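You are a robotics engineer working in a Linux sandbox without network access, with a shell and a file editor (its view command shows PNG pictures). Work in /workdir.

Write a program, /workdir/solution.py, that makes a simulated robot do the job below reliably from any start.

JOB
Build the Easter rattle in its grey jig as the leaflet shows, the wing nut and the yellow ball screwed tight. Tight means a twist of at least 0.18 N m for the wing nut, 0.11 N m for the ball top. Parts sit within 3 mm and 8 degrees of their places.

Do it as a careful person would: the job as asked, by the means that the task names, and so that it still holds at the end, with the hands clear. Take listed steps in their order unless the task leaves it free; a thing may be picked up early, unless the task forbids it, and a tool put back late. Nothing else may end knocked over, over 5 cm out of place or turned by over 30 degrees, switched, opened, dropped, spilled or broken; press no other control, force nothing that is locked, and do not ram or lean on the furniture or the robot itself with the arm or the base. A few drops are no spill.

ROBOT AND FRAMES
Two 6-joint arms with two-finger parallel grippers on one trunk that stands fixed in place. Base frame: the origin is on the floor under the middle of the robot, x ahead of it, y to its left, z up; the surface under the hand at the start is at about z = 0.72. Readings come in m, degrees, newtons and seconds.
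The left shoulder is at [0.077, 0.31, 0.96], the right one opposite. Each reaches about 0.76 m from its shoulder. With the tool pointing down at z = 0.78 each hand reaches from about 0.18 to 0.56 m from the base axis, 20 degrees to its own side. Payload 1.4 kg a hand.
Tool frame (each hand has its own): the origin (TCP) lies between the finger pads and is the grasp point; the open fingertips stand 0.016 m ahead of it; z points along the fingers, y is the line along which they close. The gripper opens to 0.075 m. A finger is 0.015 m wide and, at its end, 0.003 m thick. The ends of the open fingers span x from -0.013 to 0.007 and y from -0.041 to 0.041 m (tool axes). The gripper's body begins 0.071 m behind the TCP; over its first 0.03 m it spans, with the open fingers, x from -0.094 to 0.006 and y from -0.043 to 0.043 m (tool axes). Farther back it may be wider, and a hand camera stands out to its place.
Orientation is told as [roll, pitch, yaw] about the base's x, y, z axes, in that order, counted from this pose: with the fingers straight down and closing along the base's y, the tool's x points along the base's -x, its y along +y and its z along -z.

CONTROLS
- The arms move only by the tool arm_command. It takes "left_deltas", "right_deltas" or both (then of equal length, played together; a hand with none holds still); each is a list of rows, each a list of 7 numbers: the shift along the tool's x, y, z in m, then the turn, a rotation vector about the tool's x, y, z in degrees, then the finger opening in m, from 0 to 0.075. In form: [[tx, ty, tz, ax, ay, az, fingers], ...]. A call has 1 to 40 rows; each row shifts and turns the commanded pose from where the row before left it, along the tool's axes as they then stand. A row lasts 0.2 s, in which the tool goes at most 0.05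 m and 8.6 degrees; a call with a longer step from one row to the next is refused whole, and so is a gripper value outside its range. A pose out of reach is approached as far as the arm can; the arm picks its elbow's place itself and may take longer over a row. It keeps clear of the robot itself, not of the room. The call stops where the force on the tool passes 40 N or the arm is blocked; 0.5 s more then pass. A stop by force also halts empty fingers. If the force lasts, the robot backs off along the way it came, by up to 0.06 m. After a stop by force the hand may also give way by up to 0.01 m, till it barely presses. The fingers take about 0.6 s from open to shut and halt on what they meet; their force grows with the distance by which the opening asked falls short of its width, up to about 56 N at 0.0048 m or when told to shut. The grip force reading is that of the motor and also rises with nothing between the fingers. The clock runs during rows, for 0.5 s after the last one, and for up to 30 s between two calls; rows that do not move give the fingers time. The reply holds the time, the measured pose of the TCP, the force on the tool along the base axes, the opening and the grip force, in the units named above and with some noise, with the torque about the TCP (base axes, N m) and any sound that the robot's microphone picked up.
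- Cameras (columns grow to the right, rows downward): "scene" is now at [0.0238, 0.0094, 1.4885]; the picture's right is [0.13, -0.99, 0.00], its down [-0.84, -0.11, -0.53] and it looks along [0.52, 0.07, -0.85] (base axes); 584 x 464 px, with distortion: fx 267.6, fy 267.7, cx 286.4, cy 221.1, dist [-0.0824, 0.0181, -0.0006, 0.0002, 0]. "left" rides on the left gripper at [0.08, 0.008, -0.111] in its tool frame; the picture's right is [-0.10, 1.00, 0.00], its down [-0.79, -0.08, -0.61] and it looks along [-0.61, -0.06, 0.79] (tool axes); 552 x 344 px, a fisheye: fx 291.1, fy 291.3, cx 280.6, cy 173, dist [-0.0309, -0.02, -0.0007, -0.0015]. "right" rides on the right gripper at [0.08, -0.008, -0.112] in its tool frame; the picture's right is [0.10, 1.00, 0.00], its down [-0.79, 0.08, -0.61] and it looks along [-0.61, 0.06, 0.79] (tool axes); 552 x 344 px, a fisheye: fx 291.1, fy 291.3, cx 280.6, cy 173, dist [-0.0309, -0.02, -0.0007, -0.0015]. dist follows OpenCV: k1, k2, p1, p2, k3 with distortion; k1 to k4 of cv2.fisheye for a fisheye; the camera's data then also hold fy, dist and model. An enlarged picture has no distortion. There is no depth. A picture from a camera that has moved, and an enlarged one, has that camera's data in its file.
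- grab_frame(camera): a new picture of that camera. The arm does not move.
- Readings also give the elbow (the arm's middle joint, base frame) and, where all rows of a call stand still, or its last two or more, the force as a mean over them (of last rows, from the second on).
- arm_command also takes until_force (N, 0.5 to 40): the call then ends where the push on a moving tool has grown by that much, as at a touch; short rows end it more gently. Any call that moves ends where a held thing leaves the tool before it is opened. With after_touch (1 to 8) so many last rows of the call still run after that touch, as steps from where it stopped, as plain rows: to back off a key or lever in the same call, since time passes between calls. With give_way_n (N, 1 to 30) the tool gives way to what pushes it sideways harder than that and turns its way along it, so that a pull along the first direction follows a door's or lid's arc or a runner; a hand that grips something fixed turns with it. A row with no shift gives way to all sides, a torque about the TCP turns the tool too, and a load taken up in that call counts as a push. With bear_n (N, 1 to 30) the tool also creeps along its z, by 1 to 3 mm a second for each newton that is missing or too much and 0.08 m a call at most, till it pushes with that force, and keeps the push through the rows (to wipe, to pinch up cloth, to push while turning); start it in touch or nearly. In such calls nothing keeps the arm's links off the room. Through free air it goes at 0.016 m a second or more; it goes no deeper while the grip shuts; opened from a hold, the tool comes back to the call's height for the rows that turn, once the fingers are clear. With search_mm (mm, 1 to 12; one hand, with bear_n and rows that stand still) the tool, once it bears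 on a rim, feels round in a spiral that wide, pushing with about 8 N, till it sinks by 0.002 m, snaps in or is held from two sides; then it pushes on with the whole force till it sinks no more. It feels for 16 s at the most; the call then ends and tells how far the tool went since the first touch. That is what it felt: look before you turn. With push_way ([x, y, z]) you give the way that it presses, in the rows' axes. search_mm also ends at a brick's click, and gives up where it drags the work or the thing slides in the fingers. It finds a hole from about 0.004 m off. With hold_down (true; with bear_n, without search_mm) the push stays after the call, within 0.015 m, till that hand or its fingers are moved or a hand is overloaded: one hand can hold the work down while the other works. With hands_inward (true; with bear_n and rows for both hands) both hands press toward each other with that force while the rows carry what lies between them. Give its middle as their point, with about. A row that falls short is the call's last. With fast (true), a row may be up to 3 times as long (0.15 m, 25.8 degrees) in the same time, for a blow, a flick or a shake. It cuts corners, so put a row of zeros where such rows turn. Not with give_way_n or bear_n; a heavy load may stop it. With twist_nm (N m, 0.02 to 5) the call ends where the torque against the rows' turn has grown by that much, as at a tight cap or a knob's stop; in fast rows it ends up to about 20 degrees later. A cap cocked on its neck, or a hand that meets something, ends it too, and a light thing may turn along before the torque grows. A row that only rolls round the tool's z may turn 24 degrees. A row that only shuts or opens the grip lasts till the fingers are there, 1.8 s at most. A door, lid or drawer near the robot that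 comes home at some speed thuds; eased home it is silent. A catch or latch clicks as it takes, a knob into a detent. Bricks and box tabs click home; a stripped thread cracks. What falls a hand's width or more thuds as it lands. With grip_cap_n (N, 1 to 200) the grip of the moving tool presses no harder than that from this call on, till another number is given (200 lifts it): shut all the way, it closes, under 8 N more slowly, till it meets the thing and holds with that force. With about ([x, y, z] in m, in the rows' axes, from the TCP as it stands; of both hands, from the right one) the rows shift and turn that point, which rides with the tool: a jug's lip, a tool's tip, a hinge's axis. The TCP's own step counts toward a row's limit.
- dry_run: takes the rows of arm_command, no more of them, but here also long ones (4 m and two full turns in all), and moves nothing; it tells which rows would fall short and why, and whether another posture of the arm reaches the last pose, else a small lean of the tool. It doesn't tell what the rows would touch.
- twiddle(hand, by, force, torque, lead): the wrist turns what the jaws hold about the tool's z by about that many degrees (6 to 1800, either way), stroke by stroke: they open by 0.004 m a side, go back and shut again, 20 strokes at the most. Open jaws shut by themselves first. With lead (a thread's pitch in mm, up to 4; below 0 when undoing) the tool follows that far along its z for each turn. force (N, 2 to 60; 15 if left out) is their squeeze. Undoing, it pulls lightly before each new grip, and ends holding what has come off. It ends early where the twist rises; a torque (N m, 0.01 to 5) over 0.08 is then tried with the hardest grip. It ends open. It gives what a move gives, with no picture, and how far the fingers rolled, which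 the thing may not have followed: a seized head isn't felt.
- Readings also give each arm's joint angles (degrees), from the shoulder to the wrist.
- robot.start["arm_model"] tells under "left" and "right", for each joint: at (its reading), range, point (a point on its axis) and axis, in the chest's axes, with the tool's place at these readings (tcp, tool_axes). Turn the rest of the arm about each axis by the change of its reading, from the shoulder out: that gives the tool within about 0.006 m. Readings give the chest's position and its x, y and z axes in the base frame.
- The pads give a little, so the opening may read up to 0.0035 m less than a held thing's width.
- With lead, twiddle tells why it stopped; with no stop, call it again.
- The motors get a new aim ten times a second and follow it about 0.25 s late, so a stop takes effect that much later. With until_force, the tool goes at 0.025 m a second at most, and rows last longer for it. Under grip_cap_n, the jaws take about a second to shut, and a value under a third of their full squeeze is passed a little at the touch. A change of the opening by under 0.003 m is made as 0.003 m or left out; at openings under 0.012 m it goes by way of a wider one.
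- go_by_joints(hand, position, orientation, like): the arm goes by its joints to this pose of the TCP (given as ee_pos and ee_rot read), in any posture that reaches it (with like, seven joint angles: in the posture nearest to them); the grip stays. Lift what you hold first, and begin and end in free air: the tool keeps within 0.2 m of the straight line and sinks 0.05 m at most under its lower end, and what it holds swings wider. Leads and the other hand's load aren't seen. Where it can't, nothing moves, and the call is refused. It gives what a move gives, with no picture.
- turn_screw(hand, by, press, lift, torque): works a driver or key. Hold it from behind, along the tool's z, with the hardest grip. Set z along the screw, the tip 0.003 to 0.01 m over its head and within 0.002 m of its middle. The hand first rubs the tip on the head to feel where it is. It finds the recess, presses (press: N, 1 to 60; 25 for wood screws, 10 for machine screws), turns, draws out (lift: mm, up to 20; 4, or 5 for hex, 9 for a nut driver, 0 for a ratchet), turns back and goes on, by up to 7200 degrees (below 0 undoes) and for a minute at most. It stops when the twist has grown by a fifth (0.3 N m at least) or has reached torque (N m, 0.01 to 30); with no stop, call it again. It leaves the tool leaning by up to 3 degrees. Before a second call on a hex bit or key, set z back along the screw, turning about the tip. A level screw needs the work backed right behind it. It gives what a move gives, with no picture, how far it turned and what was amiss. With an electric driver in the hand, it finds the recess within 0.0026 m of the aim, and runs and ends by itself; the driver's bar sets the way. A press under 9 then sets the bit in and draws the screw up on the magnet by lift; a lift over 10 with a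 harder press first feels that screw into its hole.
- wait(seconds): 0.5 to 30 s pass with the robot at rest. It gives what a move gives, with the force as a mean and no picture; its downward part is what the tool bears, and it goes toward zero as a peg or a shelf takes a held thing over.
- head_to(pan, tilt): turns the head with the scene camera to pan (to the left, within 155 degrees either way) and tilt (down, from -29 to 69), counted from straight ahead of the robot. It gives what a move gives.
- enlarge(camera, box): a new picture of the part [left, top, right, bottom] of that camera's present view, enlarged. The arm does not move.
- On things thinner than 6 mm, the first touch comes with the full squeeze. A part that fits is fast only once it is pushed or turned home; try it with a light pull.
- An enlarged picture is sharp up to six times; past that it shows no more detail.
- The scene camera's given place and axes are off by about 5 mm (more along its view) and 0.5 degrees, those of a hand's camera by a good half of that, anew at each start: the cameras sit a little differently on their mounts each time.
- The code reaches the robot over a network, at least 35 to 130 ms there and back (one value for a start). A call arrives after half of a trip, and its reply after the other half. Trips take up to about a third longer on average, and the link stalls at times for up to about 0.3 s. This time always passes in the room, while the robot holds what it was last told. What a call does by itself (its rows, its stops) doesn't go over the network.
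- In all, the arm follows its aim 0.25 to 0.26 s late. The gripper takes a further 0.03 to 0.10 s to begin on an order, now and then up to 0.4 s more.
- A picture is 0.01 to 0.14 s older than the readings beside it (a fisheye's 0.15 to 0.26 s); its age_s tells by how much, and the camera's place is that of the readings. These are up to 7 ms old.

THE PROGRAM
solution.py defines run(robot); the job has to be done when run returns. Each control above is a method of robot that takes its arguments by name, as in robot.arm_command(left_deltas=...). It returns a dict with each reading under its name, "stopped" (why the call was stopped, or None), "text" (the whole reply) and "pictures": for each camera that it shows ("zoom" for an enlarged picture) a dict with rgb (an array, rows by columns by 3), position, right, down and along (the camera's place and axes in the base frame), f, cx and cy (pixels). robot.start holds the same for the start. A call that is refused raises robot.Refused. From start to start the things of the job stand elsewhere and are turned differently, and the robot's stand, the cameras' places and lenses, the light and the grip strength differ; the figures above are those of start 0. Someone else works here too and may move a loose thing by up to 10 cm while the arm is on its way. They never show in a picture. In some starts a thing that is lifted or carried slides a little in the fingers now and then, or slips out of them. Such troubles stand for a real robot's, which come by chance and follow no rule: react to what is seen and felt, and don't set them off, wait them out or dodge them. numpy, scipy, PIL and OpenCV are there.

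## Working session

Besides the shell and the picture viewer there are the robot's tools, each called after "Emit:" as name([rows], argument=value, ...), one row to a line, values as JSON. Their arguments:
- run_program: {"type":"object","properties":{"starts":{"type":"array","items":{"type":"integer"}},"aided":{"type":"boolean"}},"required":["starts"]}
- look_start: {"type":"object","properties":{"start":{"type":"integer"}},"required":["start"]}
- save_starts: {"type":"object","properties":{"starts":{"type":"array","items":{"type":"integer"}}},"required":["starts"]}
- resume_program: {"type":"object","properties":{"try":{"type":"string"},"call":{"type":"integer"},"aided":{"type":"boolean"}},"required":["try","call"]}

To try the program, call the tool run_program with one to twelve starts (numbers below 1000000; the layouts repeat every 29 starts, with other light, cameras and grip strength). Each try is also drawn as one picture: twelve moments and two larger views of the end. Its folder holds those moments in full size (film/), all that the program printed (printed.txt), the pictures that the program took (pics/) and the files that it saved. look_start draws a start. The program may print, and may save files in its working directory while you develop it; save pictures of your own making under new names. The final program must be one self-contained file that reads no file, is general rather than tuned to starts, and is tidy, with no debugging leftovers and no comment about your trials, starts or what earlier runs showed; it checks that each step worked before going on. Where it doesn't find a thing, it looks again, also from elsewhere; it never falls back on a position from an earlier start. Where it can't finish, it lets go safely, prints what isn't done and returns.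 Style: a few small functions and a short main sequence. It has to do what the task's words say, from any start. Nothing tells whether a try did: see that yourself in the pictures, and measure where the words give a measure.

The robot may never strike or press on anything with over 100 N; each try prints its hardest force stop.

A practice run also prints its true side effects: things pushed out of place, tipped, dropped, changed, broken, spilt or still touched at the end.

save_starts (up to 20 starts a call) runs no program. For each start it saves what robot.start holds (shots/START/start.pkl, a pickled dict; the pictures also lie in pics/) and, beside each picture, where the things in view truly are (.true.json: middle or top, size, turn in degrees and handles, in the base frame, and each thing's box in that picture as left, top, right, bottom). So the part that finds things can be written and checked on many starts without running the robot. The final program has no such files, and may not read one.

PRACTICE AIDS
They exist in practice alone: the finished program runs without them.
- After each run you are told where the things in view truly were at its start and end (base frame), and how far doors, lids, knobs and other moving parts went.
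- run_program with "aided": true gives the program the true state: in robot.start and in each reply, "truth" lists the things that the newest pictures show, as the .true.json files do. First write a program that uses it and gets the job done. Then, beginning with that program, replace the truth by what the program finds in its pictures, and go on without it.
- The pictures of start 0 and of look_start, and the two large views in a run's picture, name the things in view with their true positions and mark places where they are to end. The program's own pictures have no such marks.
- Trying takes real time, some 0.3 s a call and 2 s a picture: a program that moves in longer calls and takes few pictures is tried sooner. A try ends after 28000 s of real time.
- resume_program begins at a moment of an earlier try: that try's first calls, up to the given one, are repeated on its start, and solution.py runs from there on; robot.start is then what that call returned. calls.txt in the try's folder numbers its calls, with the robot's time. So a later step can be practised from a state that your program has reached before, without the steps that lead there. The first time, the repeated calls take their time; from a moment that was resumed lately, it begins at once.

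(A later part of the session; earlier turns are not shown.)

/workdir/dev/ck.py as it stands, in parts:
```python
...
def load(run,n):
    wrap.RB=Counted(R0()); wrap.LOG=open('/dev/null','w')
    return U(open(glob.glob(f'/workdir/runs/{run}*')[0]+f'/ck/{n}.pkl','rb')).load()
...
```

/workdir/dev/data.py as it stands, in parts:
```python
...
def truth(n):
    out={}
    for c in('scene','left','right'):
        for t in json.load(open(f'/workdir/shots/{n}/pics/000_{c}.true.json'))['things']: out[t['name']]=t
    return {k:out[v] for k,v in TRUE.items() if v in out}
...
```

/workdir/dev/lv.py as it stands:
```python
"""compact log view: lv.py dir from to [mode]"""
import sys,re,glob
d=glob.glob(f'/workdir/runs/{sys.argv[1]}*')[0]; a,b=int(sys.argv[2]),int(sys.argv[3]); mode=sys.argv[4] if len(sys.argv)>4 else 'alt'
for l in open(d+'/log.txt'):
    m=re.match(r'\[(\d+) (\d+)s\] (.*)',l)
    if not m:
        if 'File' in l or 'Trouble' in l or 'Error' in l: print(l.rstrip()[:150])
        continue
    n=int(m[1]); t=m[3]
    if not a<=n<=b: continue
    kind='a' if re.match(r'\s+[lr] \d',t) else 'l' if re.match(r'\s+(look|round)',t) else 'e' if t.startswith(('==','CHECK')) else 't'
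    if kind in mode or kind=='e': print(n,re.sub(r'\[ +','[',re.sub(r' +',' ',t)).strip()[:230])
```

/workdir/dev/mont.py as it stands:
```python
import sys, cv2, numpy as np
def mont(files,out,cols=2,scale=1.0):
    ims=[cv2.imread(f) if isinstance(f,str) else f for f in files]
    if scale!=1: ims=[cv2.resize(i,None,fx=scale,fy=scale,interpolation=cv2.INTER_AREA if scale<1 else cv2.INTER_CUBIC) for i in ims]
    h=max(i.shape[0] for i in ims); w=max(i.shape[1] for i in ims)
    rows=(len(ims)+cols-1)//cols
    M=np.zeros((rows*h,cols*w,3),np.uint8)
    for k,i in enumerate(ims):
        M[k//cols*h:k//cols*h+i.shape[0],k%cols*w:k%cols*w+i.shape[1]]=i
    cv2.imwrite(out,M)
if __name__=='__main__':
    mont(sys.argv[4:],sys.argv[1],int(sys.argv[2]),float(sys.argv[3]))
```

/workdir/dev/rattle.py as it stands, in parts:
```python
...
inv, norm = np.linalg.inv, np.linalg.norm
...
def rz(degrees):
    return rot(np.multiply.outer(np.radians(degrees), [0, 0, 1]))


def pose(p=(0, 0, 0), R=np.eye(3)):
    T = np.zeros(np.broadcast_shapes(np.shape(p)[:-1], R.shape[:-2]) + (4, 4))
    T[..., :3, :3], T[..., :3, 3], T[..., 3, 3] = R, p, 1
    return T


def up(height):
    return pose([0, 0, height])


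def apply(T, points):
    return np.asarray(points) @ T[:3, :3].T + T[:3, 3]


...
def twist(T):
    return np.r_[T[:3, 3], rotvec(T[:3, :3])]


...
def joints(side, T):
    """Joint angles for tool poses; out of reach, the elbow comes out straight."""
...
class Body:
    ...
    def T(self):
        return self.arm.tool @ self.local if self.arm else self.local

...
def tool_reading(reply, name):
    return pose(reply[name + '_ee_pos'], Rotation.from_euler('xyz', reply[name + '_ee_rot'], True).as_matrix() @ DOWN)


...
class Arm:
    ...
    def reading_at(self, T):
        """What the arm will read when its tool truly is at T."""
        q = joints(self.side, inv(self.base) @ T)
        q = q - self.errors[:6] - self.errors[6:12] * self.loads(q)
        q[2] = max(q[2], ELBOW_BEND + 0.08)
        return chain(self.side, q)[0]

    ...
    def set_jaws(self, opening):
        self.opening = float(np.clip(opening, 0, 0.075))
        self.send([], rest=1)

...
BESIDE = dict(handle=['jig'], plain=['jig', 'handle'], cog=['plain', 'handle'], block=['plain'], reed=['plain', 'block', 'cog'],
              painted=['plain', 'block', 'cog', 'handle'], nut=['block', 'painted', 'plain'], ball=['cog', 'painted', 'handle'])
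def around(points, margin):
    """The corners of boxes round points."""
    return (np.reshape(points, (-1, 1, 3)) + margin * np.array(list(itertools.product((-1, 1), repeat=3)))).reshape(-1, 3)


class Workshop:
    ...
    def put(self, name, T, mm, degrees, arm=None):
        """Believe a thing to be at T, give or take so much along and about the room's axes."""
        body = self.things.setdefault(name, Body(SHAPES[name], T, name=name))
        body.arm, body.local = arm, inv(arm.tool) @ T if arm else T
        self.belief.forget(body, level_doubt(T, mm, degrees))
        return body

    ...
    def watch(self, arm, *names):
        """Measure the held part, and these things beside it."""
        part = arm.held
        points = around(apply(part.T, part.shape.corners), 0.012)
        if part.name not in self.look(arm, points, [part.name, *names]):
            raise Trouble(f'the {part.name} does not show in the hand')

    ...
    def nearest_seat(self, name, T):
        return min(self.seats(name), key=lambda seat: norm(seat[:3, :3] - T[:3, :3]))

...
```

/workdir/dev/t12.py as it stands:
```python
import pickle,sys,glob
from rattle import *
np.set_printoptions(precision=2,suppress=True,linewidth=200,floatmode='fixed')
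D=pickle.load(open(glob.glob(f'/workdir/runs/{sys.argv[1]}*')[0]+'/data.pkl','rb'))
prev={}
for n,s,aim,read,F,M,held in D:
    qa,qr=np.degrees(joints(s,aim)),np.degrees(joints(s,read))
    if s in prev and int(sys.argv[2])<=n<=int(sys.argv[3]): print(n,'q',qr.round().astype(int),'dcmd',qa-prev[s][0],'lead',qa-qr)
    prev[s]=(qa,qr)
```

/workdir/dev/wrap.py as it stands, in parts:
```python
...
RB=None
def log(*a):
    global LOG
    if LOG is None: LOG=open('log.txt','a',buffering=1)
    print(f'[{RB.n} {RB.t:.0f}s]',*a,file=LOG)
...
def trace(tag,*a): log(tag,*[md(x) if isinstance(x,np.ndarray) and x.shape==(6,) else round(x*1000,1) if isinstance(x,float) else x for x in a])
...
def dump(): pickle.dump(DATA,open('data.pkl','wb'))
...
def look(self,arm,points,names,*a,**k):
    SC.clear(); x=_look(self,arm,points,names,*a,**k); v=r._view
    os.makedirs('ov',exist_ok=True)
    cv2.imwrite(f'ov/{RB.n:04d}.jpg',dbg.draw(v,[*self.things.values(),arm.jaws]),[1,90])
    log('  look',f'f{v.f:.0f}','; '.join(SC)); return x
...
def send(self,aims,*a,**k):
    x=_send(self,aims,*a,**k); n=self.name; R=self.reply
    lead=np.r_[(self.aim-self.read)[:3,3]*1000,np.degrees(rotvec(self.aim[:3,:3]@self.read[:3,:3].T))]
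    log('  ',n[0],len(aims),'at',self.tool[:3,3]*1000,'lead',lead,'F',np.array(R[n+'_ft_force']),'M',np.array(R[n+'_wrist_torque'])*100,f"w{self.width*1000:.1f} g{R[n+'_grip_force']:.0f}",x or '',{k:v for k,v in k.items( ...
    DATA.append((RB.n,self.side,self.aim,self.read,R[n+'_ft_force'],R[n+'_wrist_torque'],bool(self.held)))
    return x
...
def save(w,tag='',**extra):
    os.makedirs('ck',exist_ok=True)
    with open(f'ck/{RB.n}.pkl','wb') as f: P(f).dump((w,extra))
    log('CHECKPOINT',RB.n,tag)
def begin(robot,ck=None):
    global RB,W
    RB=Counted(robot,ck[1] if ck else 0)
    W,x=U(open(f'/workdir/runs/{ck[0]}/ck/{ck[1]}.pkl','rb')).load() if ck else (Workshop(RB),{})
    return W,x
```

```bash
cd /workdir/runs/012_start7; python ../../dev/lv.py 012 0 999 | cut -c1-170; ls ov | tr '\n' ' '; python ../../dev/mont.py /tmp/a.png 3 0.8 $(ls ov/*.jpg | sed -n '2p;4p;5p;6p;11p;$p')
```

```text
404 == plan nut
404 == pick left nut 21
405 l 2 at [504.2 67.9 906.4] lead [-0.2 -0.7 -0.1 0.1 0.3 -0. ] F [-1.2 0.7 0.3] M [1. -1. -1.] w55.8 g0
406 l 29 at [334.8 210.3 905.3] lead [-0.6 0.9 0.3 0.1 -0.2 -0.2] F [0.8 -0.6 0.1] M [-1. -2. 4.] w55.8 g0
407 l 5 at [333.4 210.4 813.8] lead [0.8 0.9 -1. 0.2 -0. -0.3] F [-0.1 -0.3 0.7] M [-1. -1. -1.] w55.8 g0
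408 round fingers 0.59 0.1/0.1; jig! 0.01 3.4/0.6; nut 0.61 1.6/0.2
409 l 2 at [333.2 210.1 774.4] lead [1.1 1.2 -1.2 0.2 0. 0. ] F [-4.8 4. 2.2] M [-9. 0. -3.] w43.9 g0
410 look f1482 fingers 0.49 0.6/0.5; nut 0.62 4.2/0.7
411 l 1 at [332.8 211.9 755.3] lead [0.8 0. -1.9 0.3 -0. -0.3] F [-0.3 -0.1 0.8] M [-2. 1. -2.] w43.9 g0
412 look f1328 fingers 0.52 0.3/0.3; nut 0.66 1.0/0.1
413 l 1 at [333. 211.4 742.5] lead [0.7 -0.2 -2.9 0.4 -0.2 -0.2] F [-0.8 1. 1. ] M [-3. 2. 2.] w43.9 g0
414 l 1 at [333.2 210.2 737.7] lead [1.1 0.9 -1.3 0.2 -0.1 0.1] F [-0.4 0.4 0.4] M [-3. 7. -2.] w43.9 g0
415 l 1 at [333.6 211.3 737.8] lead [1.1 0.7 -0.8 0.2 0. 0.1] F [-0.9 1.2 0.4] M [1. 2. -1.] w43.9 g0
416 l 0 at [333.7 211.1 737.8] lead [1. 0.9 -0.8 0.1 0.1 0. ] F [0.6 0.7 0. ] M [-2. -2. -1.] w32.0 g57
417 l 2 at [332.5 211.9 770.6] lead [1.1 -0.8 2.3 -0.1 -0.2 0.1] F [0.6 0.1 -1.2] M [2. -3. 0.] w32.0 g57
418 look f1048 nut 0.65 1.9/1.2
418 CHECKPOINT 418 picked nut
419 l 7 at [331.3 212.6 902.7] lead [1.1 -0.9 3.1 -0.1 -0.2 0.1] F [0.2 1.1 -0.7] M [0. -1. -1.] w32.0 g58
420 l 22 at [494.9 -43.8 957.9] lead [1.8 -1.5 2.4 -0. -0.8 0.2] F [0.9 -1.3 -0.1] M [3. 5. -1.] w32.0 g57
421 l 1 at [494.9 -43.8 957.9] lead [1.8 -1.5 2.4 -0. -0.8 0.2] F [0.8 -0.5 -0.3] M [-2. 3. 0.] w32.0 g57
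422 round fingers 0.56 0.2/0.1; nut 0.57 0.2/0.1
423 l 4 at [495.4 -45.5 889.4] lead [1.3 0.1 -2.9 0.4 -0.3 0.1] F [0.2 -1. 1.2] M [-1. 2. -2.] w32.0 g57
424 l 1 at [496. -44.5 884.9] lead [1.6 -0.8 -0.7 0.2 -0.3 -0.1] F [-0.5 3.1 -0.4] M [-4. 2. -2.] w32.0 g57
425 l 1 at [497. -45.3 885.8] lead [1.1 -0.7 -0.4 0.1 -0.4 -0.1] F [-1.5 3. 0.5] M [-3. 0. -2.] w32.0 g57
426 l 1 at [496.9 -45.5 883.3] lead [1. -0.6 2.5 -0. -0.3 -0.1] F [-0.9 1.2 -0.6] M [-5. -1. -3.] w32.0 g57
427 l 1 at [496.4 -45.1 883.2] lead [1.3 -1. 5.1 -0.4 -0.4 -0.1] F [-0.7 0.5 -0.3] M [1. 0. -2.] w32.0 g57
428 look f1153 nut 0.63 0.1/0.3; painted! 0.28 7.0/1.9; plain 0.35 8.0/1.5
428 hover [-2. 1.4 31.2 -0.9 0.6 -0.2]
429 l 1 at [496.2 -46.4 879. ] lead [0.5 1.2 -1.4 0.2 -0.1 -0. ] F [-1.4 2.8 0.8] M [1. 0. -1.] w32.0 g57
430 l 1 at [496.8 -45.8 877.3] lead [0.4 1.6 -0.7 0.5 -0.2 -0.1] F [-0.6 -1.4 0.7] M [0. 0. -3.] w32.0 g58
431 l 1 at [496.1 -45.1 873.6] lead [1. 1.3 3.3 -0.1 -0.3 0.1] F [4.4 -9.3 -1.9] M [0. 0. -3.] w32.0 g57
432 l 1 at [497. -43.8 875.3] lead [0.7 -0.1 4.8 -0.2 -0.1 0.2] F [0.4 -2.8 -1.7] M [3. 0. 7.] w32.0 g57
433 l 1 at [497. -45. 882.9] lead [0.4 0. -0.9 0.1 0. 0. ] F [-0.4 -0.3 -0.1] M [-1. 0. 3.] w32.0 g57
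434 look f1144 nut 0.63 0.0/0.1; painted 0.95 2.0/1.1; plain 0.38 1.2/0.3
434 hover [-0.6 -0.4 22.9 -0.3 -0. 0.3]
435 l 1 at [494.8 -45. 878.2] lead [1. 0.5 0.7 -0.1 -0.3 -0.1] F [0.2 -1.1 -0.5] M [2. 0. -1.] w32.0 g57
436 l 1 at [496.5 -45.6 877.3] lead [0.1 1.5 2. 0.2 -0. -0.1] F [1.8 -6.7 -0.7] M [0. 6. 2.] w32.0 g57
437 l 1 at [495.3 -44. 875.8] lead [0.8 0.7 4.7 -0.5 -0.5 0.1] F [-0.8 -0.8 -0.6] M [0. -4. 1.] w32.0 g57
438 l 1 at [495.8 -44.8 878.6] lead [0.8 1. 4.3 -0.4 -0.3 0.2] F [0.8 -2.5 -0.5] M [-2. 3. 1.] w32.0 g57
439 look f1153 nut 0.62 0.0/0.1; painted 0.96 0.3/0.4; plain 0.36 0.5/0.1
439 hover [0.3 1.1 18.1 -0.1 -0.1 -0.2]
440 l 1 at [495.8 -44.9 881.4] lead [1.3 1.3 0.8 -0.1 -0.3 0. ] F [-0.6 -0.2 -0.1] M [-2. 2. 0.] w32.0 g57
441 l 1 at [496.8 -44.2 879.2] lead [0.4 1.1 0.2 0.2 -0.2 -0.1] F [0.5 -1.5 0.3] M [2. 1. -3.] w32.0 g57
442 l 1 at [496.2 -44.2 878.7] lead [0.3 1. -0.4 0.2 -0.2 -0.2] F [-1.6 1.7 -0.1] M [-4. -1. 1.] w32.0 g58
443 l 1 at [495.6 -44.1 877.2] lead [0.6 0.8 0.4 0.2 -0.4 -0.2] F [0.4 -1.6 0.2] M [-2. 3. -2.] w32.0 g57
444 look f1153 nut 0.64 0.0/0.1; painted 0.91 0.3/0.0; plain 0.39 0.4/0.1
444 hover [1.1 -0.4 16.5 0. -0.1 0.2]
445 l 1 at [496.4 -43.8 874.1] lead [0.2 -0.1 3.1 -0.1 -0.3 0.2] F [-0.1 0.4 0.2] M [-1. -2. 2.] w32.0 g57
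446 l 1 at [496.1 -44.7 878.8] lead [0. 0.4 0.8 0.1 -0.3 0.1] F [-0.4 1.3 -1.1] M [-3. 1. 1.] w32.0 g57
447 l 1 at [495.7 -43.8 876.2] lead [0.3 -0.3 2.1 0. -0.3 0.1] F [1.2 -2.1 -1.9] M [1. -1. -2.] w32.0 g56
448 l 1 at [495.3 -44.1 877.2] lead [0.8 -0.4 1.9 0. -0.4 0.1] F [0.5 2. -1.4] M [3. -1. 4.] w32.0 g57
449 look f1153 nut 0.63 0.0/0.0; painted 0.95 0.3/0.0; plain 0.37 0.1/0.2
449 hover [1.3 0.2 16.6 0.1 -0.1 0.1]
449 CHECKPOINT 449 hover
450 l 1 at [495.7 -44.1 877.3] lead [0.8 -1. -0.3 0.1 -0.4 -0. ] F [0. 2.3 0.8] M [1. 0. -2.] w32.0 g57
451 look f1144 nut 0.63 0.0/0.1; painted 0.94 0.3/0.1; plain 0.37 0.3/0.2
451 down 14.0 [0.7 -0. 16.8 0.1 0. 0.1]
452 l 1 at [496.1 -45.7 876. ] lead [0.7 0. -2.9 0.4 -0.1 -0. ] F [-1.3 1.9 0.7] M [-2. 2. 0.] w32.0 g57
453 look f1144 nut 0.63 0.0/0.0; painted 0.82 2.0/0.2; plain 0.41 0.5/0.5
453 down 12.0 [-0.6 1.2 14.5 -0.1 0.2 0.1]
454 l 1 at [495.5 -45.4 872.8] lead [0.6 0.6 -3.8 0.4 0.1 -0.1] F [-1.3 0.7 0.5] M [-2. 8. -4.] w32.0 g57
455 look f1144 nut 0.61 0.0/0.2; block 0.84 1.1/1.4; painted 0.92 0.6/0.1; plain 0.38 0.1/0.1
455 down 10.0 [-1.1 0.7 11.8 -0.5 -0.3 0.2]
456 l 1 at [495.7 -45.2 871.6] lead [-0.5 1.1 -6.8 0.4 0.9 0. ] F [-0.2 -1.4 1. ] M [1. 9. -5.] w32.0 g57
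457 look f1143 nut 0.62 0.1/0.1; block 0.84 0.6/0.4; painted 0.93 0.4/0.1; plain 0.41 0.2/0.2
457 down 8.0 [-1.4 -0.8 12. -0.8 0.3 0. ]
457 {'name': 'wing nut', 'centre': [0.517, -0.045, 0.863], 'size': [0.033, 0.014, 0.018], 'yaw': 119.0, 'tilt': 1, 'foot_top_z': [0.854, 0.872]}
457 CHECKPOINT 457 on
0408.jpg 0410.jpg 0412.jpg 0418.jpg 0422.jpg 0428.jpg 0434.jpg 0439.jpg 0444.jpg 0449.jpg 0451.jpg 0453.jpg 0455.jpg 0457.jpg 
```

View /tmp/a.png

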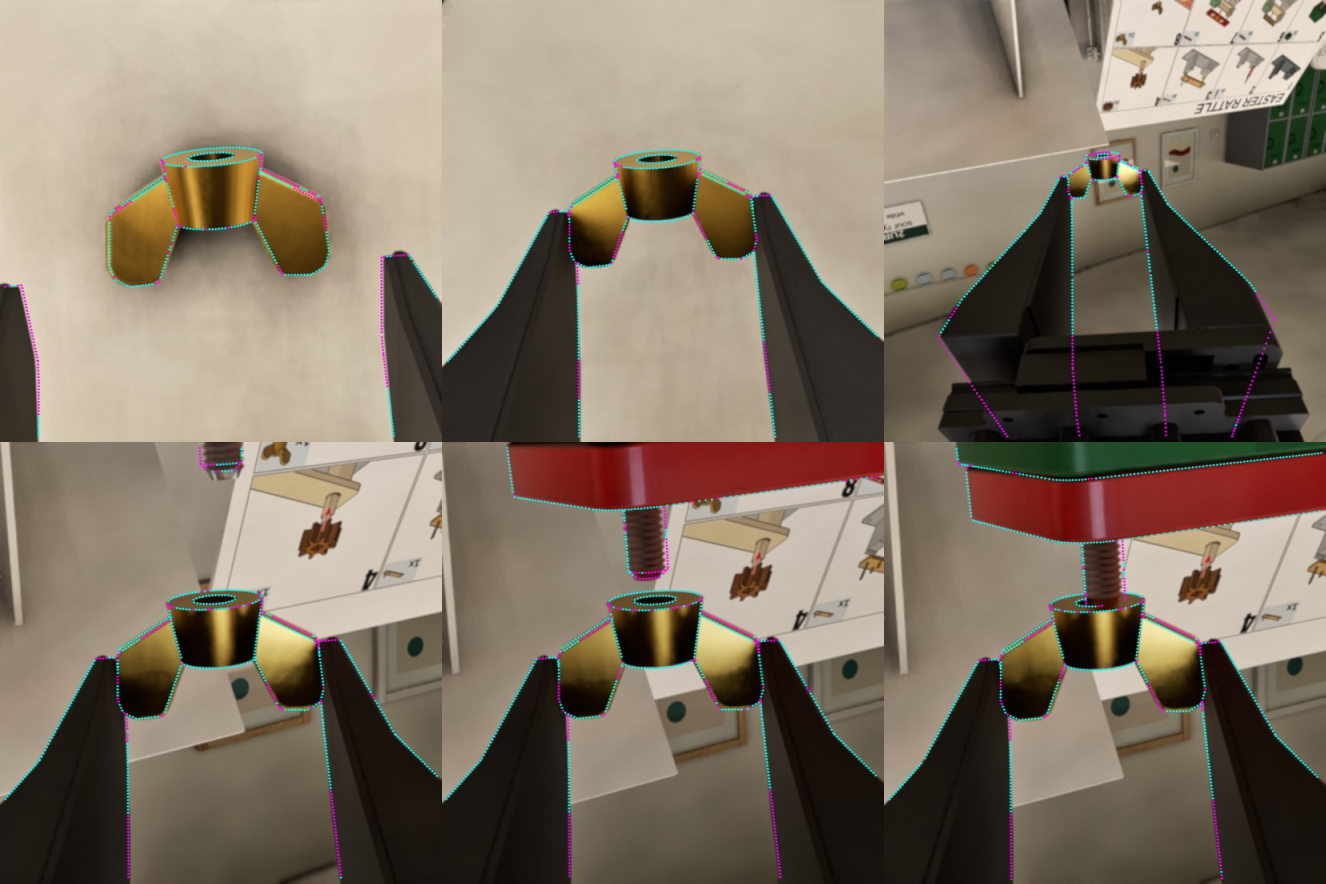

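```bash
cd /workdir/dev; sed -i "s/'lead',qa-qr)/'dq',qr-prev[s][1],'lead',qa-qr)/; s/'q',qr.round().astype(int),//" t12.py; python t12.py 012 423 456; python - <<'EOF'
import pickle,numpy as np
from rattle import *
np.set_printoptions(precision=2,suppress=True,linewidth=200,floatmode='fixed')
L=pickle.load(open('/workdir/runs/009_start0/log.pkl','rb'))
p=None
for tag,cmd,r in L[:28]:
    qa=np.degrees(joints(1,cmd)); qr=np.degrees(joints(1,tool_reading(r,'left')))
    if p is not None: print(tag,'dcmd',qa-p[0],'dq',qr-p[1],'lead',qa-qr)
    p=(qa,qr)
EOF
```

```text
423 dcmd [ -0.01   1.12  14.60 -15.48  -0.06   0.32] dq [  0.08   1.15  13.55 -14.97   0.16   0.47] lead [-0.05  0.54 -0.08 -0.71  0.44 -0.46]
424 dcmd [-0.03  0.46 -0.11 -0.51  0.35 -0.34] dq [-0.04  0.78 -0.30  0.09  0.46  0.19] lead [-0.04  0.22  0.11 -1.31  0.33 -0.99]
425 dcmd [ 0.00 -0.17  0.14 -0.59 -0.02 -0.50] dq [-0.04  0.05 -0.25 -0.36 -0.04 -0.52] lead [ 0.00  0.00  0.49 -1.55  0.35 -0.97]
426 dcmd [ 0.03 -0.20  0.33 -0.31  0.02 -0.09] dq [ 0.05  0.17  0.39 -0.68  0.22 -0.11] lead [-0.02 -0.37  0.43 -1.18  0.15 -0.95]
427 dcmd [-0.01 -0.33 -0.02  0.28 -0.16  0.03] dq [ 0.00 -0.26  0.49 -0.34 -0.11 -0.36] lead [-0.03 -0.44 -0.07 -0.56  0.11 -0.55]
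429 dcmd [-0.26  1.68 -0.09  1.31 -0.80  1.66] dq [-0.21  1.50 -1.18  2.04 -0.87  1.80] lead [-0.09 -0.26  1.01 -1.29  0.18 -0.69]
430 dcmd [-0.07 -0.21  0.82 -1.07  0.13 -0.59] dq [-0.09  0.14  0.14 -0.26  0.02  0.06] lead [-0.07 -0.61  1.69 -2.10  0.29 -1.34]
431 dcmd [-0.00 -0.31  0.68 -0.83  0.13 -0.62] dq [ 0.06 -0.34  1.79 -2.35  0.23 -1.67] lead [-0.14 -0.58  0.58 -0.58  0.19 -0.29]
432 dcmd [-0.05 -0.06 -0.72  1.07 -0.05  0.74] dq [-0.14 -0.59  0.90 -0.85  0.09 -0.06] lead [-0.05 -0.05 -1.04  1.34  0.05  0.51]
433 dcmd [ 0.06  0.44 -1.47  1.72 -0.13  0.75] dq [ 0.05  0.21 -2.39  3.14 -0.10  1.36] lead [-0.03  0.18 -0.13 -0.09  0.03 -0.10]
435 dcmd [ 0.01 -0.64  2.00 -1.79 -0.37 -0.39] dq [ 0.06  0.03  0.83 -0.29 -0.45  0.38] lead [-0.09 -0.49  1.03 -1.58  0.11 -0.87]
436 dcmd [-0.07 -0.38  0.81 -1.26  0.08 -0.70] dq [-0.07 -0.08  0.63 -1.66  0.15 -0.68] lead [-0.09 -0.78  1.21 -1.18  0.03 -0.89]
437 dcmd [-0.01 -0.31  0.29  0.10 -0.04 -0.14] dq [-0.00 -0.22  0.71 -0.29 -0.08 -0.79] lead [-0.10 -0.87  0.79 -0.79  0.08 -0.24]
438 dcmd [-0.01 -0.13 -0.28  0.32  0.03  0.49] dq [ 0.00 -0.50  0.46 -0.72  0.03 -0.08] lead [-0.12 -0.50  0.06  0.25  0.08  0.33]
440 dcmd [-0.11  0.31 -0.50  0.42 -0.07  0.26] dq [-0.06  0.31 -1.44  2.05 -0.10  1.31] lead [-0.17 -0.50  1.00 -1.38  0.11 -0.71]
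441 dcmd [-0.02  0.17  0.38 -0.62  0.08 -0.33] dq [-0.13  0.17  0.21 -0.52  0.00 -0.09] lead [-0.06 -0.50  1.17 -1.49  0.19 -0.95]
442 dcmd [ 0.08  0.03  0.22 -0.19  0.08 -0.23] dq [ 0.06  0.16 -0.24  0.42  0.03  0.02] lead [-0.04 -0.63  1.63 -2.11  0.23 -1.20]
443 dcmd [ 0.04 -0.08  0.38 -0.50  0.05 -0.24] dq [ 0.04  0.09  0.12  0.04 -0.02  0.13] lead [-0.04 -0.80  1.89 -2.65  0.30 -1.57]
445 dcmd [ 0.04 -0.08  0.32 -0.76 -0.02 -0.45] dq [-0.03 -0.94  3.00 -4.49  0.02 -2.64] lead [ 0.02  0.07 -0.78  1.08  0.26  0.61]
446 dcmd [ 0.06  0.66 -2.09  3.04  0.02  1.85] dq [ 0.07  0.84 -3.08  4.31  0.02  2.47] lead [ 0.01 -0.11  0.20 -0.18  0.26 -0.01]
447 dcmd [ 0.00 -0.02  0.38 -0.43  0.00 -0.17] dq [-0.03 -0.07  0.73 -0.62 -0.05 -0.12] lead [ 0.04 -0.07 -0.15  0.00  0.32 -0.06]
448 dcmd [ 0.02  0.03 -0.20  0.08  0.05 -0.05] dq [ 0.05  0.03 -0.32  0.52  0.01  0.18] lead [ 0.01 -0.07 -0.02 -0.43  0.36 -0.28]
450 dcmd [ 0.01  0.28  0.03 -0.58  0.04 -0.19] dq [-0.03 -0.02  0.07 -0.29  0.03 -0.09] lead [ 0.05  0.23 -0.06 -0.72  0.37 -0.38]
452 dcmd [ 0.01  0.31  0.35 -0.87  0.05 -0.24] dq [ 0.08  0.13  0.18 -0.79  0.12 -0.03] lead [-0.01  0.40  0.10 -0.80  0.30 -0.60]
454 dcmd [-0.13  0.05  0.71 -1.03 -0.15 -0.51] dq [-0.07  0.15  0.40 -0.83  0.04 -0.39] lead [-0.07  0.30  0.41 -1.00  0.11 -0.73]
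456 dcmd [-0.17 -0.68  1.85 -1.96 -0.56 -0.64] dq [-0.13 -1.28  2.98 -4.22  0.07 -1.98] lead [-0.12  0.89 -0.71  1.25 -0.53  0.61]
wait dcmd [0.00 0.00 0.00 0.00 0.00 0.00] dq [ 0.10  0.04 -0.06  0.02 -0.00 -0.00] lead [-0.05  0.21 -0.42  0.26 -0.34 -0.19]
J4 dcmd [-0.00 -0.01  0.00  0.10  0.00  0.00] dq [ 0.03  0.01 -0.00 -0.08  0.08  0.05] lead [-0.08  0.19 -0.41  0.44 -0.43 -0.23]
J4 dcmd [ 0.00  0.01 -0.00  0.10 -0.01  0.00] dq [ 0.02 -0.04  0.39 -0.20 -0.00 -0.02] lead [-0.10  0.25 -0.80  0.74 -0.43 -0.21]
J4 dcmd [ 0.00 -0.00 -0.01  0.11  0.01  0.00] dq [-0.04  0.07 -0.09  0.10 -0.09 -0.06] lead [-0.06  0.18 -0.72  0.75 -0.33 -0.15]
J4 dcmd [0.00 0.00 0.01 0.08 0.00 0.01] dq [-0.01  0.21 -0.78  1.09 -0.11 -0.16] lead [-0.05 -0.03  0.07 -0.25 -0.22  0.01]
J4 dcmd [-0.01  0.01 -0.02  0.11 -0.00 -0.01] dq [-0.03 -0.12  0.24 -0.15  0.03 -0.11] lead [-0.02  0.10 -0.19  0.02 -0.26  0.11]
J4 dcmd [ 0.00  0.01 -0.00  0.10 -0.01  0.00] dq [0.00 0.00 0.00 0.00 0.00 0.00] lead [-0.02  0.11 -0.20  0.11 -0.27  0.11]
J4 dcmd [ 0.00 -0.00 -0.01  0.11  0.01 -0.01] dq [ 0.04 -0.01  0.01 -0.02  0.01  0.04] lead [-0.06  0.11 -0.21  0.24 -0.27  0.07]
J4 dcmd [-0.00 -0.01  0.04  0.07 -0.00 -0.00] dq [0.00 0.00 0.00 0.00 0.00 0.00] lead [-0.07  0.10 -0.17  0.31 -0.27  0.06]
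J4 dcmd [ 0.00  0.01 -0.04 -0.07  0.00  0.00] dq [-0.08 -0.01  0.02  0.02 -0.02 -0.08] lead [ 0.02  0.12 -0.23  0.22 -0.25  0.14]
J4 dcmd [-0.00  0.00  0.01 -0.11 -0.01  0.01] dq [ 0.04  0.02 -0.03 -0.00  0.01  0.04] lead [-0.02  0.11 -0.20  0.11 -0.27  0.11]
J4 dcmd [-0.00 -0.01  0.00 -0.10  0.01 -0.00] dq [-0.05  0.13 -0.41  0.15 -0.00 -0.00] lead [ 0.02 -0.03  0.22 -0.13 -0.25  0.12]
J4 dcmd [ 0.01 -0.01  0.02 -0.11  0.00  0.01] dq [0.00 0.00 0.00 0.00 0.00 0.00] lead [ 0.03 -0.04  0.24 -0.25 -0.25  0.12]
J4 dcmd [-0.00 -0.00 -0.01 -0.08 -0.00 -0.01] dq [ 0.03  0.01  0.22 -0.33 -0.20  0.06] lead [-0.00 -0.05  0.01 -0.00 -0.06  0.06]
J4 dcmd [-0.00  0.00  0.01 -0.11 -0.01 -0.00] dq [ 0.06  0.02 -0.05  0.05 -0.01 -0.04] lead [-0.07 -0.07  0.08 -0.16 -0.05  0.10]
J4 dcmd [-0.00 -0.01  0.00 -0.10  0.01 -0.00] dq [ 0.00 -0.07  0.07 -0.15  0.01  0.04] lead [-0.07 -0.00  0.01 -0.11 -0.06  0.05]
J4 dcmd [ 0.00  0.01 -0.00 -0.10 -0.00 -0.00] dq [0.00 0.00 0.00 0.00 0.00 0.00] lead [-0.07  0.00  0.00 -0.21 -0.06  0.05]
J4 dcmd [-0.00 -0.00 -0.01 -0.08 -0.00 -0.01] dq [ 0.06  0.12 -0.64  0.12 -0.02 -0.01] lead [-0.14 -0.11  0.63 -0.42 -0.04  0.05]
J4 dcmd [ 0.00  0.00  0.01 -0.11  0.01  0.00] dq [-0.07  0.06 -0.02 -0.04  0.01  0.03] lead [-0.06 -0.17  0.66 -0.49 -0.05  0.03]
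J4 dcmd [-0.00  0.00  0.01 -0.11 -0.01 -0.00] dq [ 0.00  0.02  0.31 -0.18 -0.01 -0.04] lead [-0.06 -0.19  0.36 -0.42 -0.04  0.07]
J4 dcmd [-0.00 -0.00 -0.01 -0.08 -0.00 -0.01] dq [-0.06  0.04 -0.13  0.11 -0.02 -0.06] lead [-0.01 -0.23  0.48 -0.62 -0.03  0.12]
J4 dcmd [0.00 0.00 0.01 0.08 0.00 0.01] dq [ 0.04 -0.07  0.12 -0.21  0.02  0.09] lead [-0.05 -0.15  0.37 -0.32 -0.05  0.04]
J4 dcmd [ 0.00 -0.00 -0.01  0.11  0.01  0.00] dq [ 0.02 -0.01  0.25 -0.09 -0.00 -0.03] lead [-0.06 -0.14  0.11 -0.12 -0.04  0.07]
J4 dcmd [-0.00 -0.00 -0.01  0.11 -0.01 -0.00] dq [0.00 0.00 0.00 0.00 0.00 0.00] lead [-0.06 -0.14  0.11 -0.00 -0.04  0.07]
J4 dcmd [0.00 0.00 0.01 0.08 0.00 0.01] dq [-0.01 -0.04  0.20  0.11  0.01  0.00] lead [-0.05 -0.10 -0.08 -0.03 -0.05  0.07]
J5 dcmd [ 0.00 -0.01  0.01  0.00  0.11  0.00] dq [0.00 0.00 0.00 0.00 0.00 0.00] lead [-0.05 -0.11 -0.08 -0.03  0.06  0.08]
J5 dcmd [-0.00  0.00  0.01 -0.01  0.09  0.00] dq [0.00 0.00 0.00 0.00 0.00 0.00] lead [-0.05 -0.11 -0.07 -0.04  0.15  0.08]
```

```bash
cd /workdir; cat > solution.py <<'EOF'
import sys
sys.path.insert(0,'/workdir/dev')
from wrap import *
import wrap
def run(robot):
    w,x=begin(robot,('012_start7',457))
    try:
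        name='nut'; arm=w.arms[x['side']]; part=arm.held; T=x['T']
        def rep(tag):
            w.watch(arm,*BESIDE[name]); trace(tag,twist(inv(w.nearest_seat(name,T))@part.T)); t=wrap.RB.truth.get('wing nut'); log(t['centre'],t['yaw'],t['tilt'])
        down=(-arm.read[2,:3]).round(3).tolist()
        arm.send([],rest=3,bear_n=4,search_mm=4,push_way=down); log(arm.reply['text']); rep('searched')
        arm.send([],rest=2); 
        arm.aim=arm.read
        save(w,'searched',side=arm.side,T=T)
        S=arm.tool; c=pose(part.T[:3,3])
        arm.send([arm.reading_at(up(-0.002)@c@pose(R=rz(-a))@inv(c)@S) for a in range(6,91,6)],rest=1,twist_nm=0.3); log(arm.reply['text']); rep('turned')
        save(w,'turned',side=arm.side,T=T)
        arm.held=None; w.put(name,part.T,1,3); arm.set_jaws(0.046); w.look(arm,around(apply(part.T,part.shape.corners),0.012),['painted','nut'])
        trace('free',twist(inv(w.nearest_seat(name,T))@part.T)); log(wrap.RB.truth.get('wing nut'))
        save(w,'free',side=arm.side,T=T)
    except Exception: log(traceback.format_exc())
    dump()
EOF
```

```text
(no output)
```

Emit:
resume_program(try="012_start7", call=457, aided=true)

```text
start 7: the program ran to its end; ended at 493 s after 7 calls; force stops 0; side effects: rattle upper is still touched; picture: runs/013_start7/film.png
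truly, at the start (base frame, m): rattle handle middle [0.405, -0.107, 0.789], turned -97.0 degrees; plain cheek middle [0.54, 0.39, 0.756], turned 27.0 degrees; cog wheel middle [0.379, -0.002, 0.732], turned 46.0 degrees; slotted end block middle [0.483, 0.271, 0.733], turned 2.0 degrees; wooden reed middle [0.402, -0.202, 0.753], turned -97.0 degrees; painted cheek middle [0.387, 0.42, 0.738], turned -99.0 degrees; wing nut middle [0.338, 0.211, 0.727], turned 41.0 degrees; ball top middle [0.586, -0.09, 0.734], turned 65.0 degrees; rattle parts block middle [0.377, -0.164, 0.735], turned -97.0 degrees; cheek rest middle [0.431, 0.413, 0.727], turned -99.0 degrees
truly, at the end (base frame, m): rattle handle middle [0.515, 0.12, 0.791], turned -90.0 degrees; plain cheek middle [0.515, 0.042, 0.827], turned -90.0 degrees; slotted end block middle [0.516, -0.029, 0.821], turned -90.0 degrees; painted cheek middle [0.515, 0.042, 0.838], turned -90.0 degrees; wing nut middle [0.499, -0.262, 0.732], turned -156.0 degrees; ball top middle [0.586, -0.09, 0.734], turned 65.0 degrees; rattle parts block middle [0.377, -0.162, 0.735], turned -97.0 degrees; candelabrum leaflet middle [0.781, -0.14, 0.853], turned 90.0 degrees; rooster body middle [0.437, -0.545, 0.746], turned -90.0 degrees; axle block middle [0.44, -0.69, 0.741], turned -90.0 degrees; cart wheel middle [0.56, -0.47, 0.769], turned -90.0 degrees; cart wheel middle [0.56, -0.535, 0.769], turned -90.0 degrees; linchpin middle [0.56, -0.595, 0.746], turned -90.0 degrees; wheel parts block middle [0.56, -0.585, 0.731], turned -90.0 degrees; linchpin middle [0.56, -0.645, 0.746], turned -90.0 degrees; rattle leaflet middle [0.779, 0.31, 0.853], turned -90.0 degrees
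```

```bash
cd /workdir/runs/013_start7; cut -c1-330 log.txt | grep -v "^right_\|^chest\|^head\|^left_\(elbow\|joint\|wid\|grip\)"
```

```text
[458 485s]    l 0 at [495.  -50.8 867.8] lead [ 0.6  5.9 -2.9  1.9  8.8 -2.9] F [ 2.4 -3.3  5.9] M [ -2. -11.   4.] w32.0 g57  {'bear_n': 4, 'search_mm': 4, 'push_way': [0.967, 0.096, 0.235]} 
[458 485s] time_s: 485.1
left_ee_pos: [0.4967, -0.0637, 0.8755]
left_ee_rot: [-55.4, -76.7, 86.9]
left_ft_force: [2.4, -3.3, 5.9]
left_mean force: [-0.49, 1.02, 6.01]
left_wrist_torque: [-0.02, -0.11, 0.04]
left joints allow a turn about the tool's z of: [40.0, -40.0]
the left tool went since the first touch: [0.0007, 0.0001, -0.0014]
[459 485s]   look f1123 nut 0.36 0.2/0.3; block 0.73 3.4/0.7; painted 0.69 3.3/1.1; plain 0.55 1.1/1.2
[459 485s] searched [-2.4  0.8 10.3 -7.4  4.8  2.3]
[459 485s] [0.519, -0.044, 0.863] 122.0 6
[460 487s]    l 0 at [494.8 -48.4 868.3] lead [ 0.8  6.  -2.7  1.8  8.8 -2.9] F [ 2.  -1.7  6.5] M [-10.  -4.  -4.] w32.0 g57   
[460 487s] CHECKPOINT 460 searched
[461 491s]    l 15 at [502.5 -35.9 863.2] lead [-1.2  5.9  2.9  2.5 -0.8  1.6] F [-0.9  2.   6.1] M [-4. -5.  3.] w32.0 g57  {'twist_nm': 0.3} 
[461 491s] time_s: 491.2
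left_ee_pos: [0.5012, -0.0479, 0.879]
left_ee_rot: [-72.4, -80.7, 12.1]
left_ft_force: [-0.9, 2.0, 6.1]
left_wrist_torque: [-0.04, -0.05, 0.03]
left joints allow a turn about the tool's z of: [120.0, -110.0]
[462 491s]   look f1122 nut 0.36 0.2/0.2; block 0.79 5.3/1.7; painted 0.67 4.2/1.5; plain! 0.02 0.0/0.0
[462 491s] turned [ -9.3   5.8  12.3  -2.4  13.6 -90.2]
[462 491s] [0.518, -0.054, 0.863] 29.0 12
[462 491s] CHECKPOINT 462 turned
[463 493s]    l 0 at [494.9 -38.  856.4] lead [ 4.3  7.  15.8  1.1 -3.1  2.4] F [-0.3  1.   4.3] M [  1. -11.   3.] w46.1 g0   
[464 493s]   look f1206 painted 0.72 4.7/1.3; nut! 0.02 2.9/1.6
[464 493s] free [ -9.2   5.9  12.2  -2.5  13.6 -90.1]
[464 493s] {'name': 'wing nut', 'centre': [0.498, -0.266, 0.732], 'size': [0.033, 0.014, 0.018], 'yaw': -148.0, 'tilt': 33, 'foot_top_z': [0.715, 0.749]}
[464 493s] CHECKPOINT 464 free
```

```bash
cd /workdir
cat > solution.py <<'EOF'
import sys
sys.path.insert(0,'/workdir/dev')
from wrap import *
import wrap
def run(robot):
    w,x=begin(robot,('012_start7',449))
    try:
        name='nut'; arm=w.arms[x['side']]; part=arm.held; T=x['T']
        def rep(tag):
            w.watch(arm,*BESIDE[name]); d=twist(inv(w.nearest_seat(name,T))@part.T); t=wrap.RB.truth.get('wing nut'); trace(tag,d,t['centre'],t['yaw'],t['tilt']); return d
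        push=np.zeros(3)
        for i in range(9):
            G=up(0.013)@w.nearest_seat(name,T)@inv(part.local)
            push[2]=-0.002 if i<2 else -0.004 if i<6 else -0.008
            arm.send([pose(push)@arm.reading_at(G)],rest=1)
            d=rep('on'); e=(w.nearest_seat(name,T)-part.T)[:2,3]; push[:2]+=0.7*e
        save(w,'pressed',side=arm.side,T=T)
        S=up(0.012)@w.nearest_seat(name,T)@inv(part.local); c=pose(w.nearest_seat(name,T)[:3,3])
        for a0 in (0,30,60):
            arm.send([pose(push*[1,1,.6])@arm.reading_at(c@pose(R=rz(-a))@inv(c)@S) for a in range(a0+6,a0+31,6)],rest=1); rep('turned')
        save(w,'turned',side=arm.side,T=T)
        arm.send([arm.read],rest=1); rep('relaxed')
        arm.held=None; w.put(name,part.T,1,3); arm.set_jaws(0.046); w.look(arm,around(apply(part.T,part.shape.corners),0.012),['painted','nut'])
        trace('free',twist(inv(w.nearest_seat(name,T))@part.T)); log(wrap.RB.truth.get('wing nut'))
        save(w,'free',side=arm.side,T=T)
    except Exception: log(traceback.format_exc())
    dump()
EOF
```

```text
(no output)
```

Emit:
resume_program(try="012_start7", call=449, aided=true)

```text
start 7: the program ran to its end; ended at 483 s after 28 calls; force stops 0; side effects: none; picture: runs/014_start7/film.png
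truly, at the start (base frame, m): rattle handle middle [0.405, -0.107, 0.789], turned -97.0 degrees; plain cheek middle [0.54, 0.39, 0.756], turned 27.0 degrees; cog wheel middle [0.379, -0.002, 0.732], turned 46.0 degrees; slotted end block middle [0.483, 0.271, 0.733], turned 2.0 degrees; wooden reed middle [0.402, -0.202, 0.753], turned -97.0 degrees; painted cheek middle [0.387, 0.42, 0.738], turned -99.0 degrees; wing nut middle [0.338, 0.211, 0.727], turned 41.0 degrees; ball top middle [0.586, -0.09, 0.734], turned 65.0 degrees; rattle parts block middle [0.377, -0.164, 0.735], turned -97.0 degrees; cheek rest middle [0.431, 0.413, 0.727], turned -99.0 degrees
truly, at the end (base frame, m): rattle handle middle [0.515, 0.121, 0.791], turned -90.0 degrees; plain cheek middle [0.515, 0.043, 0.827], turned -90.0 degrees; slotted end block middle [0.514, -0.027, 0.821], turned -90.0 degrees; wooden reed middle [0.514, 0.041, 0.82], turned -91.0 degrees; painted cheek middle [0.515, 0.043, 0.837], turned -90.0 degrees; wing nut middle [0.514, -0.043, 0.856], turned 31.0 degrees; ball top middle [0.586, -0.09, 0.734], turned 65.0 degrees; rattle parts block middle [0.377, -0.162, 0.735], turned -97.0 degrees; rooster body middle [0.437, -0.545, 0.746], turned -90.0 degrees; candelabrum leaflet middle [0.781, -0.14, 0.853], turned 90.0 degrees; axle block middle [0.44, -0.69, 0.741], turned -90.0 degrees; cart wheel middle [0.56, -0.47, 0.769], turned -90.0 degrees; cart wheel middle [0.56, -0.535, 0.769], turned -90.0 degrees; linchpin middle [0.56, -0.595, 0.746], turned -90.0 degrees; wheel parts block middle [0.56, -0.585, 0.731], turned -90.0 degrees; linchpin middle [0.56, -0.645, 0.746], turned -90.0 degrees
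```

```bash
cd /workdir/runs/014_start7; python ../../dev/lv.py 014 0 999 at | cut -c1-170;  python ../../dev/mont.py /tmp/a.png 3 0.8 $(ls ov/*.jpg | sed -n '3p;6p;9p;10p;12p;$p')
```

```text
450 l 1 at [495.5 -43.7 874.3] lead [0.5 -0.8 -2.4 0.1 -0. 0.1] F [-0.8 1.2 0.3] M [2. 2. 1.] w32.0 g56
451 on [1.2 1.4 13.6 -0.4 -0.6 0.1] [0.515, -0.043, 0.864] 119000.0 1
452 l 1 at [495.1 -45.1 871.8] lead [1.2 0.6 -1.5 -0.3 0.2 -0. ] F [0.9 -0.4 0. ] M [1. 3. 0.] w32.0 g57
453 on [-1.1 -0.6 13.2 -0.2 -0.1 0.1] [0.516, -0.045, 0.863] 119000.0 0
454 l 1 at [496.3 -45.1 872.3] lead [-0.3 1.2 -4.1 0.1 0.5 -0.2] F [0. -3.4 0.2] M [-2. 4. -1.] w32.0 g57
455 on [-1.1 -0.6 13.1 -0.3 0.3 0.2] [0.516, -0.045, 0.863] 119000.0 1
456 l 1 at [496.2 -45.1 872. ] lead [-1.1 1.5 -3.8 0.4 0.6 -0.1] F [0.6 -2.1 0.8] M [-4. -1. 1.] w32.0 g57
457 on [-1. -0.4 13. -0.3 0.6 0.2] [0.516, -0.045, 0.863] 119000.0 1
458 l 1 at [495.9 -45.6 871.8] lead [-1.4 2.5 -3.7 0.6 0.6 -0.1] F [1.3 -2.5 0.5] M [-5. -2. 3.] w32.0 g57
459 on [-1. -0.5 13. -0.2 0.7 0.4] [0.516, -0.045, 0.862] 119000.0 1
460 l 1 at [494.2 -43.5 869.2] lead [-0.6 0.5 -1.2 0.1 0.3 -0.2] F [1.6 -1.7 0.7] M [10. 0. 6.] w32.0 g57
461 on [0.3 -0. 10.4 -0.1 0.4 0.5] [0.514, -0.043, 0.86] 119000.0 1
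462 l 1 at [494.5 -43.8 866.6] lead [-1.2 0.8 -2.5 0.4 0.4 -0.2] F [1.6 -4.6 0.3] M [7. 8. 0.] w32.0 g57
463 on [0.1 0.7 7.6 -0. 0.6 0.1] [0.514, -0.043, 0.857] 119000.0 1
464 l 1 at [494.8 -43.6 866.2] lead [-0.9 0.7 -2.1 0.3 0.6 -0. ] F [-2.3 4.1 1. ] M [-2. -1. -3.] w32.0 g57
465 on [0.3 -0.2 7.4 -0.2 0.6 0.2] [0.514, -0.043, 0.857] 119000.0 1
466 l 1 at [494.4 -44.5 866.8] lead [-0.5 1.4 -2.8 0.4 0.5 -0. ] F [-0.3 -1.9 -0.1] M [4. 1. 0.] w32.0 g57
467 on [0.3 0.3 7.6 -0.2 0.6 0.1] [0.514, -0.043, 0.857] 119000.0 1
467 CHECKPOINT 467 pressed
468 l 5 at [493.7 -37. 867.6] lead [-1.2 -0.3 -1.4 -0.3 0.4 -0.5] F [5. -4.8 -3.6] M [6. -11. 8.] w32.0 g57
469 turned [1.4 0.2 6.8 0.1 -0.1 -29.6] [0.514, -0.043, 0.856] 89000.0 0
470 l 5 at [495.2 -31.2 865.1] lead [-1.3 -0.4 1. -0.2 0.3 -0.4] F [2.1 -0.8 -1.2] M [2. -6. 6.] w32.0 g58
471 turned [-0.1 -1.6 7.7 -0.3 -0.5 -60.2] [0.514, -0.043, 0.856] 60000.0 0
472 l 5 at [501.8 -25.7 867.9] lead [-3.6 -1.6 -1.9 -0. 0.7 -1.2] F [1.2 -0.6 -0.2] M [8. -5. 8.] w32.0 g57
473 turned [2.9 -2.3 8.1 0.5 -0.1 -89.4] [0.514, -0.042, 0.858] 31000.0 1
473 CHECKPOINT 473 turned
474 l 1 at [499.3 -25.2 867.2] lead [-0. 0.3 0.4 -0.1 0.1 0. ] F [0.4 -0.6 0.4] M [-5. -8. 3.] w32.0 g57
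475 relaxed [3.3 -2.5 7.8 0.4 -0.2 -89.4] [0.514, -0.042, 0.858] 31000.0 1
476 l 0 at [499. -25. 867.] lead [0.1 0.4 0.5 -0.2 0. 0. ] F [-0.3 -0.9 -0.7] M [2. -5. 3.] w46.1 g0
477 free [4.7 -2.6 6.3 0.1 0.1 -90.4]
477 {'name': 'wing nut', 'centre': [0.514, -0.043, 0.856], 'size': [0.033, 0.014, 0.018], 'yaw': 31.0, 'tilt': 0, 'foot_top_z': [0.847, 0.865]}
477 CHECKPOINT 477 free
```

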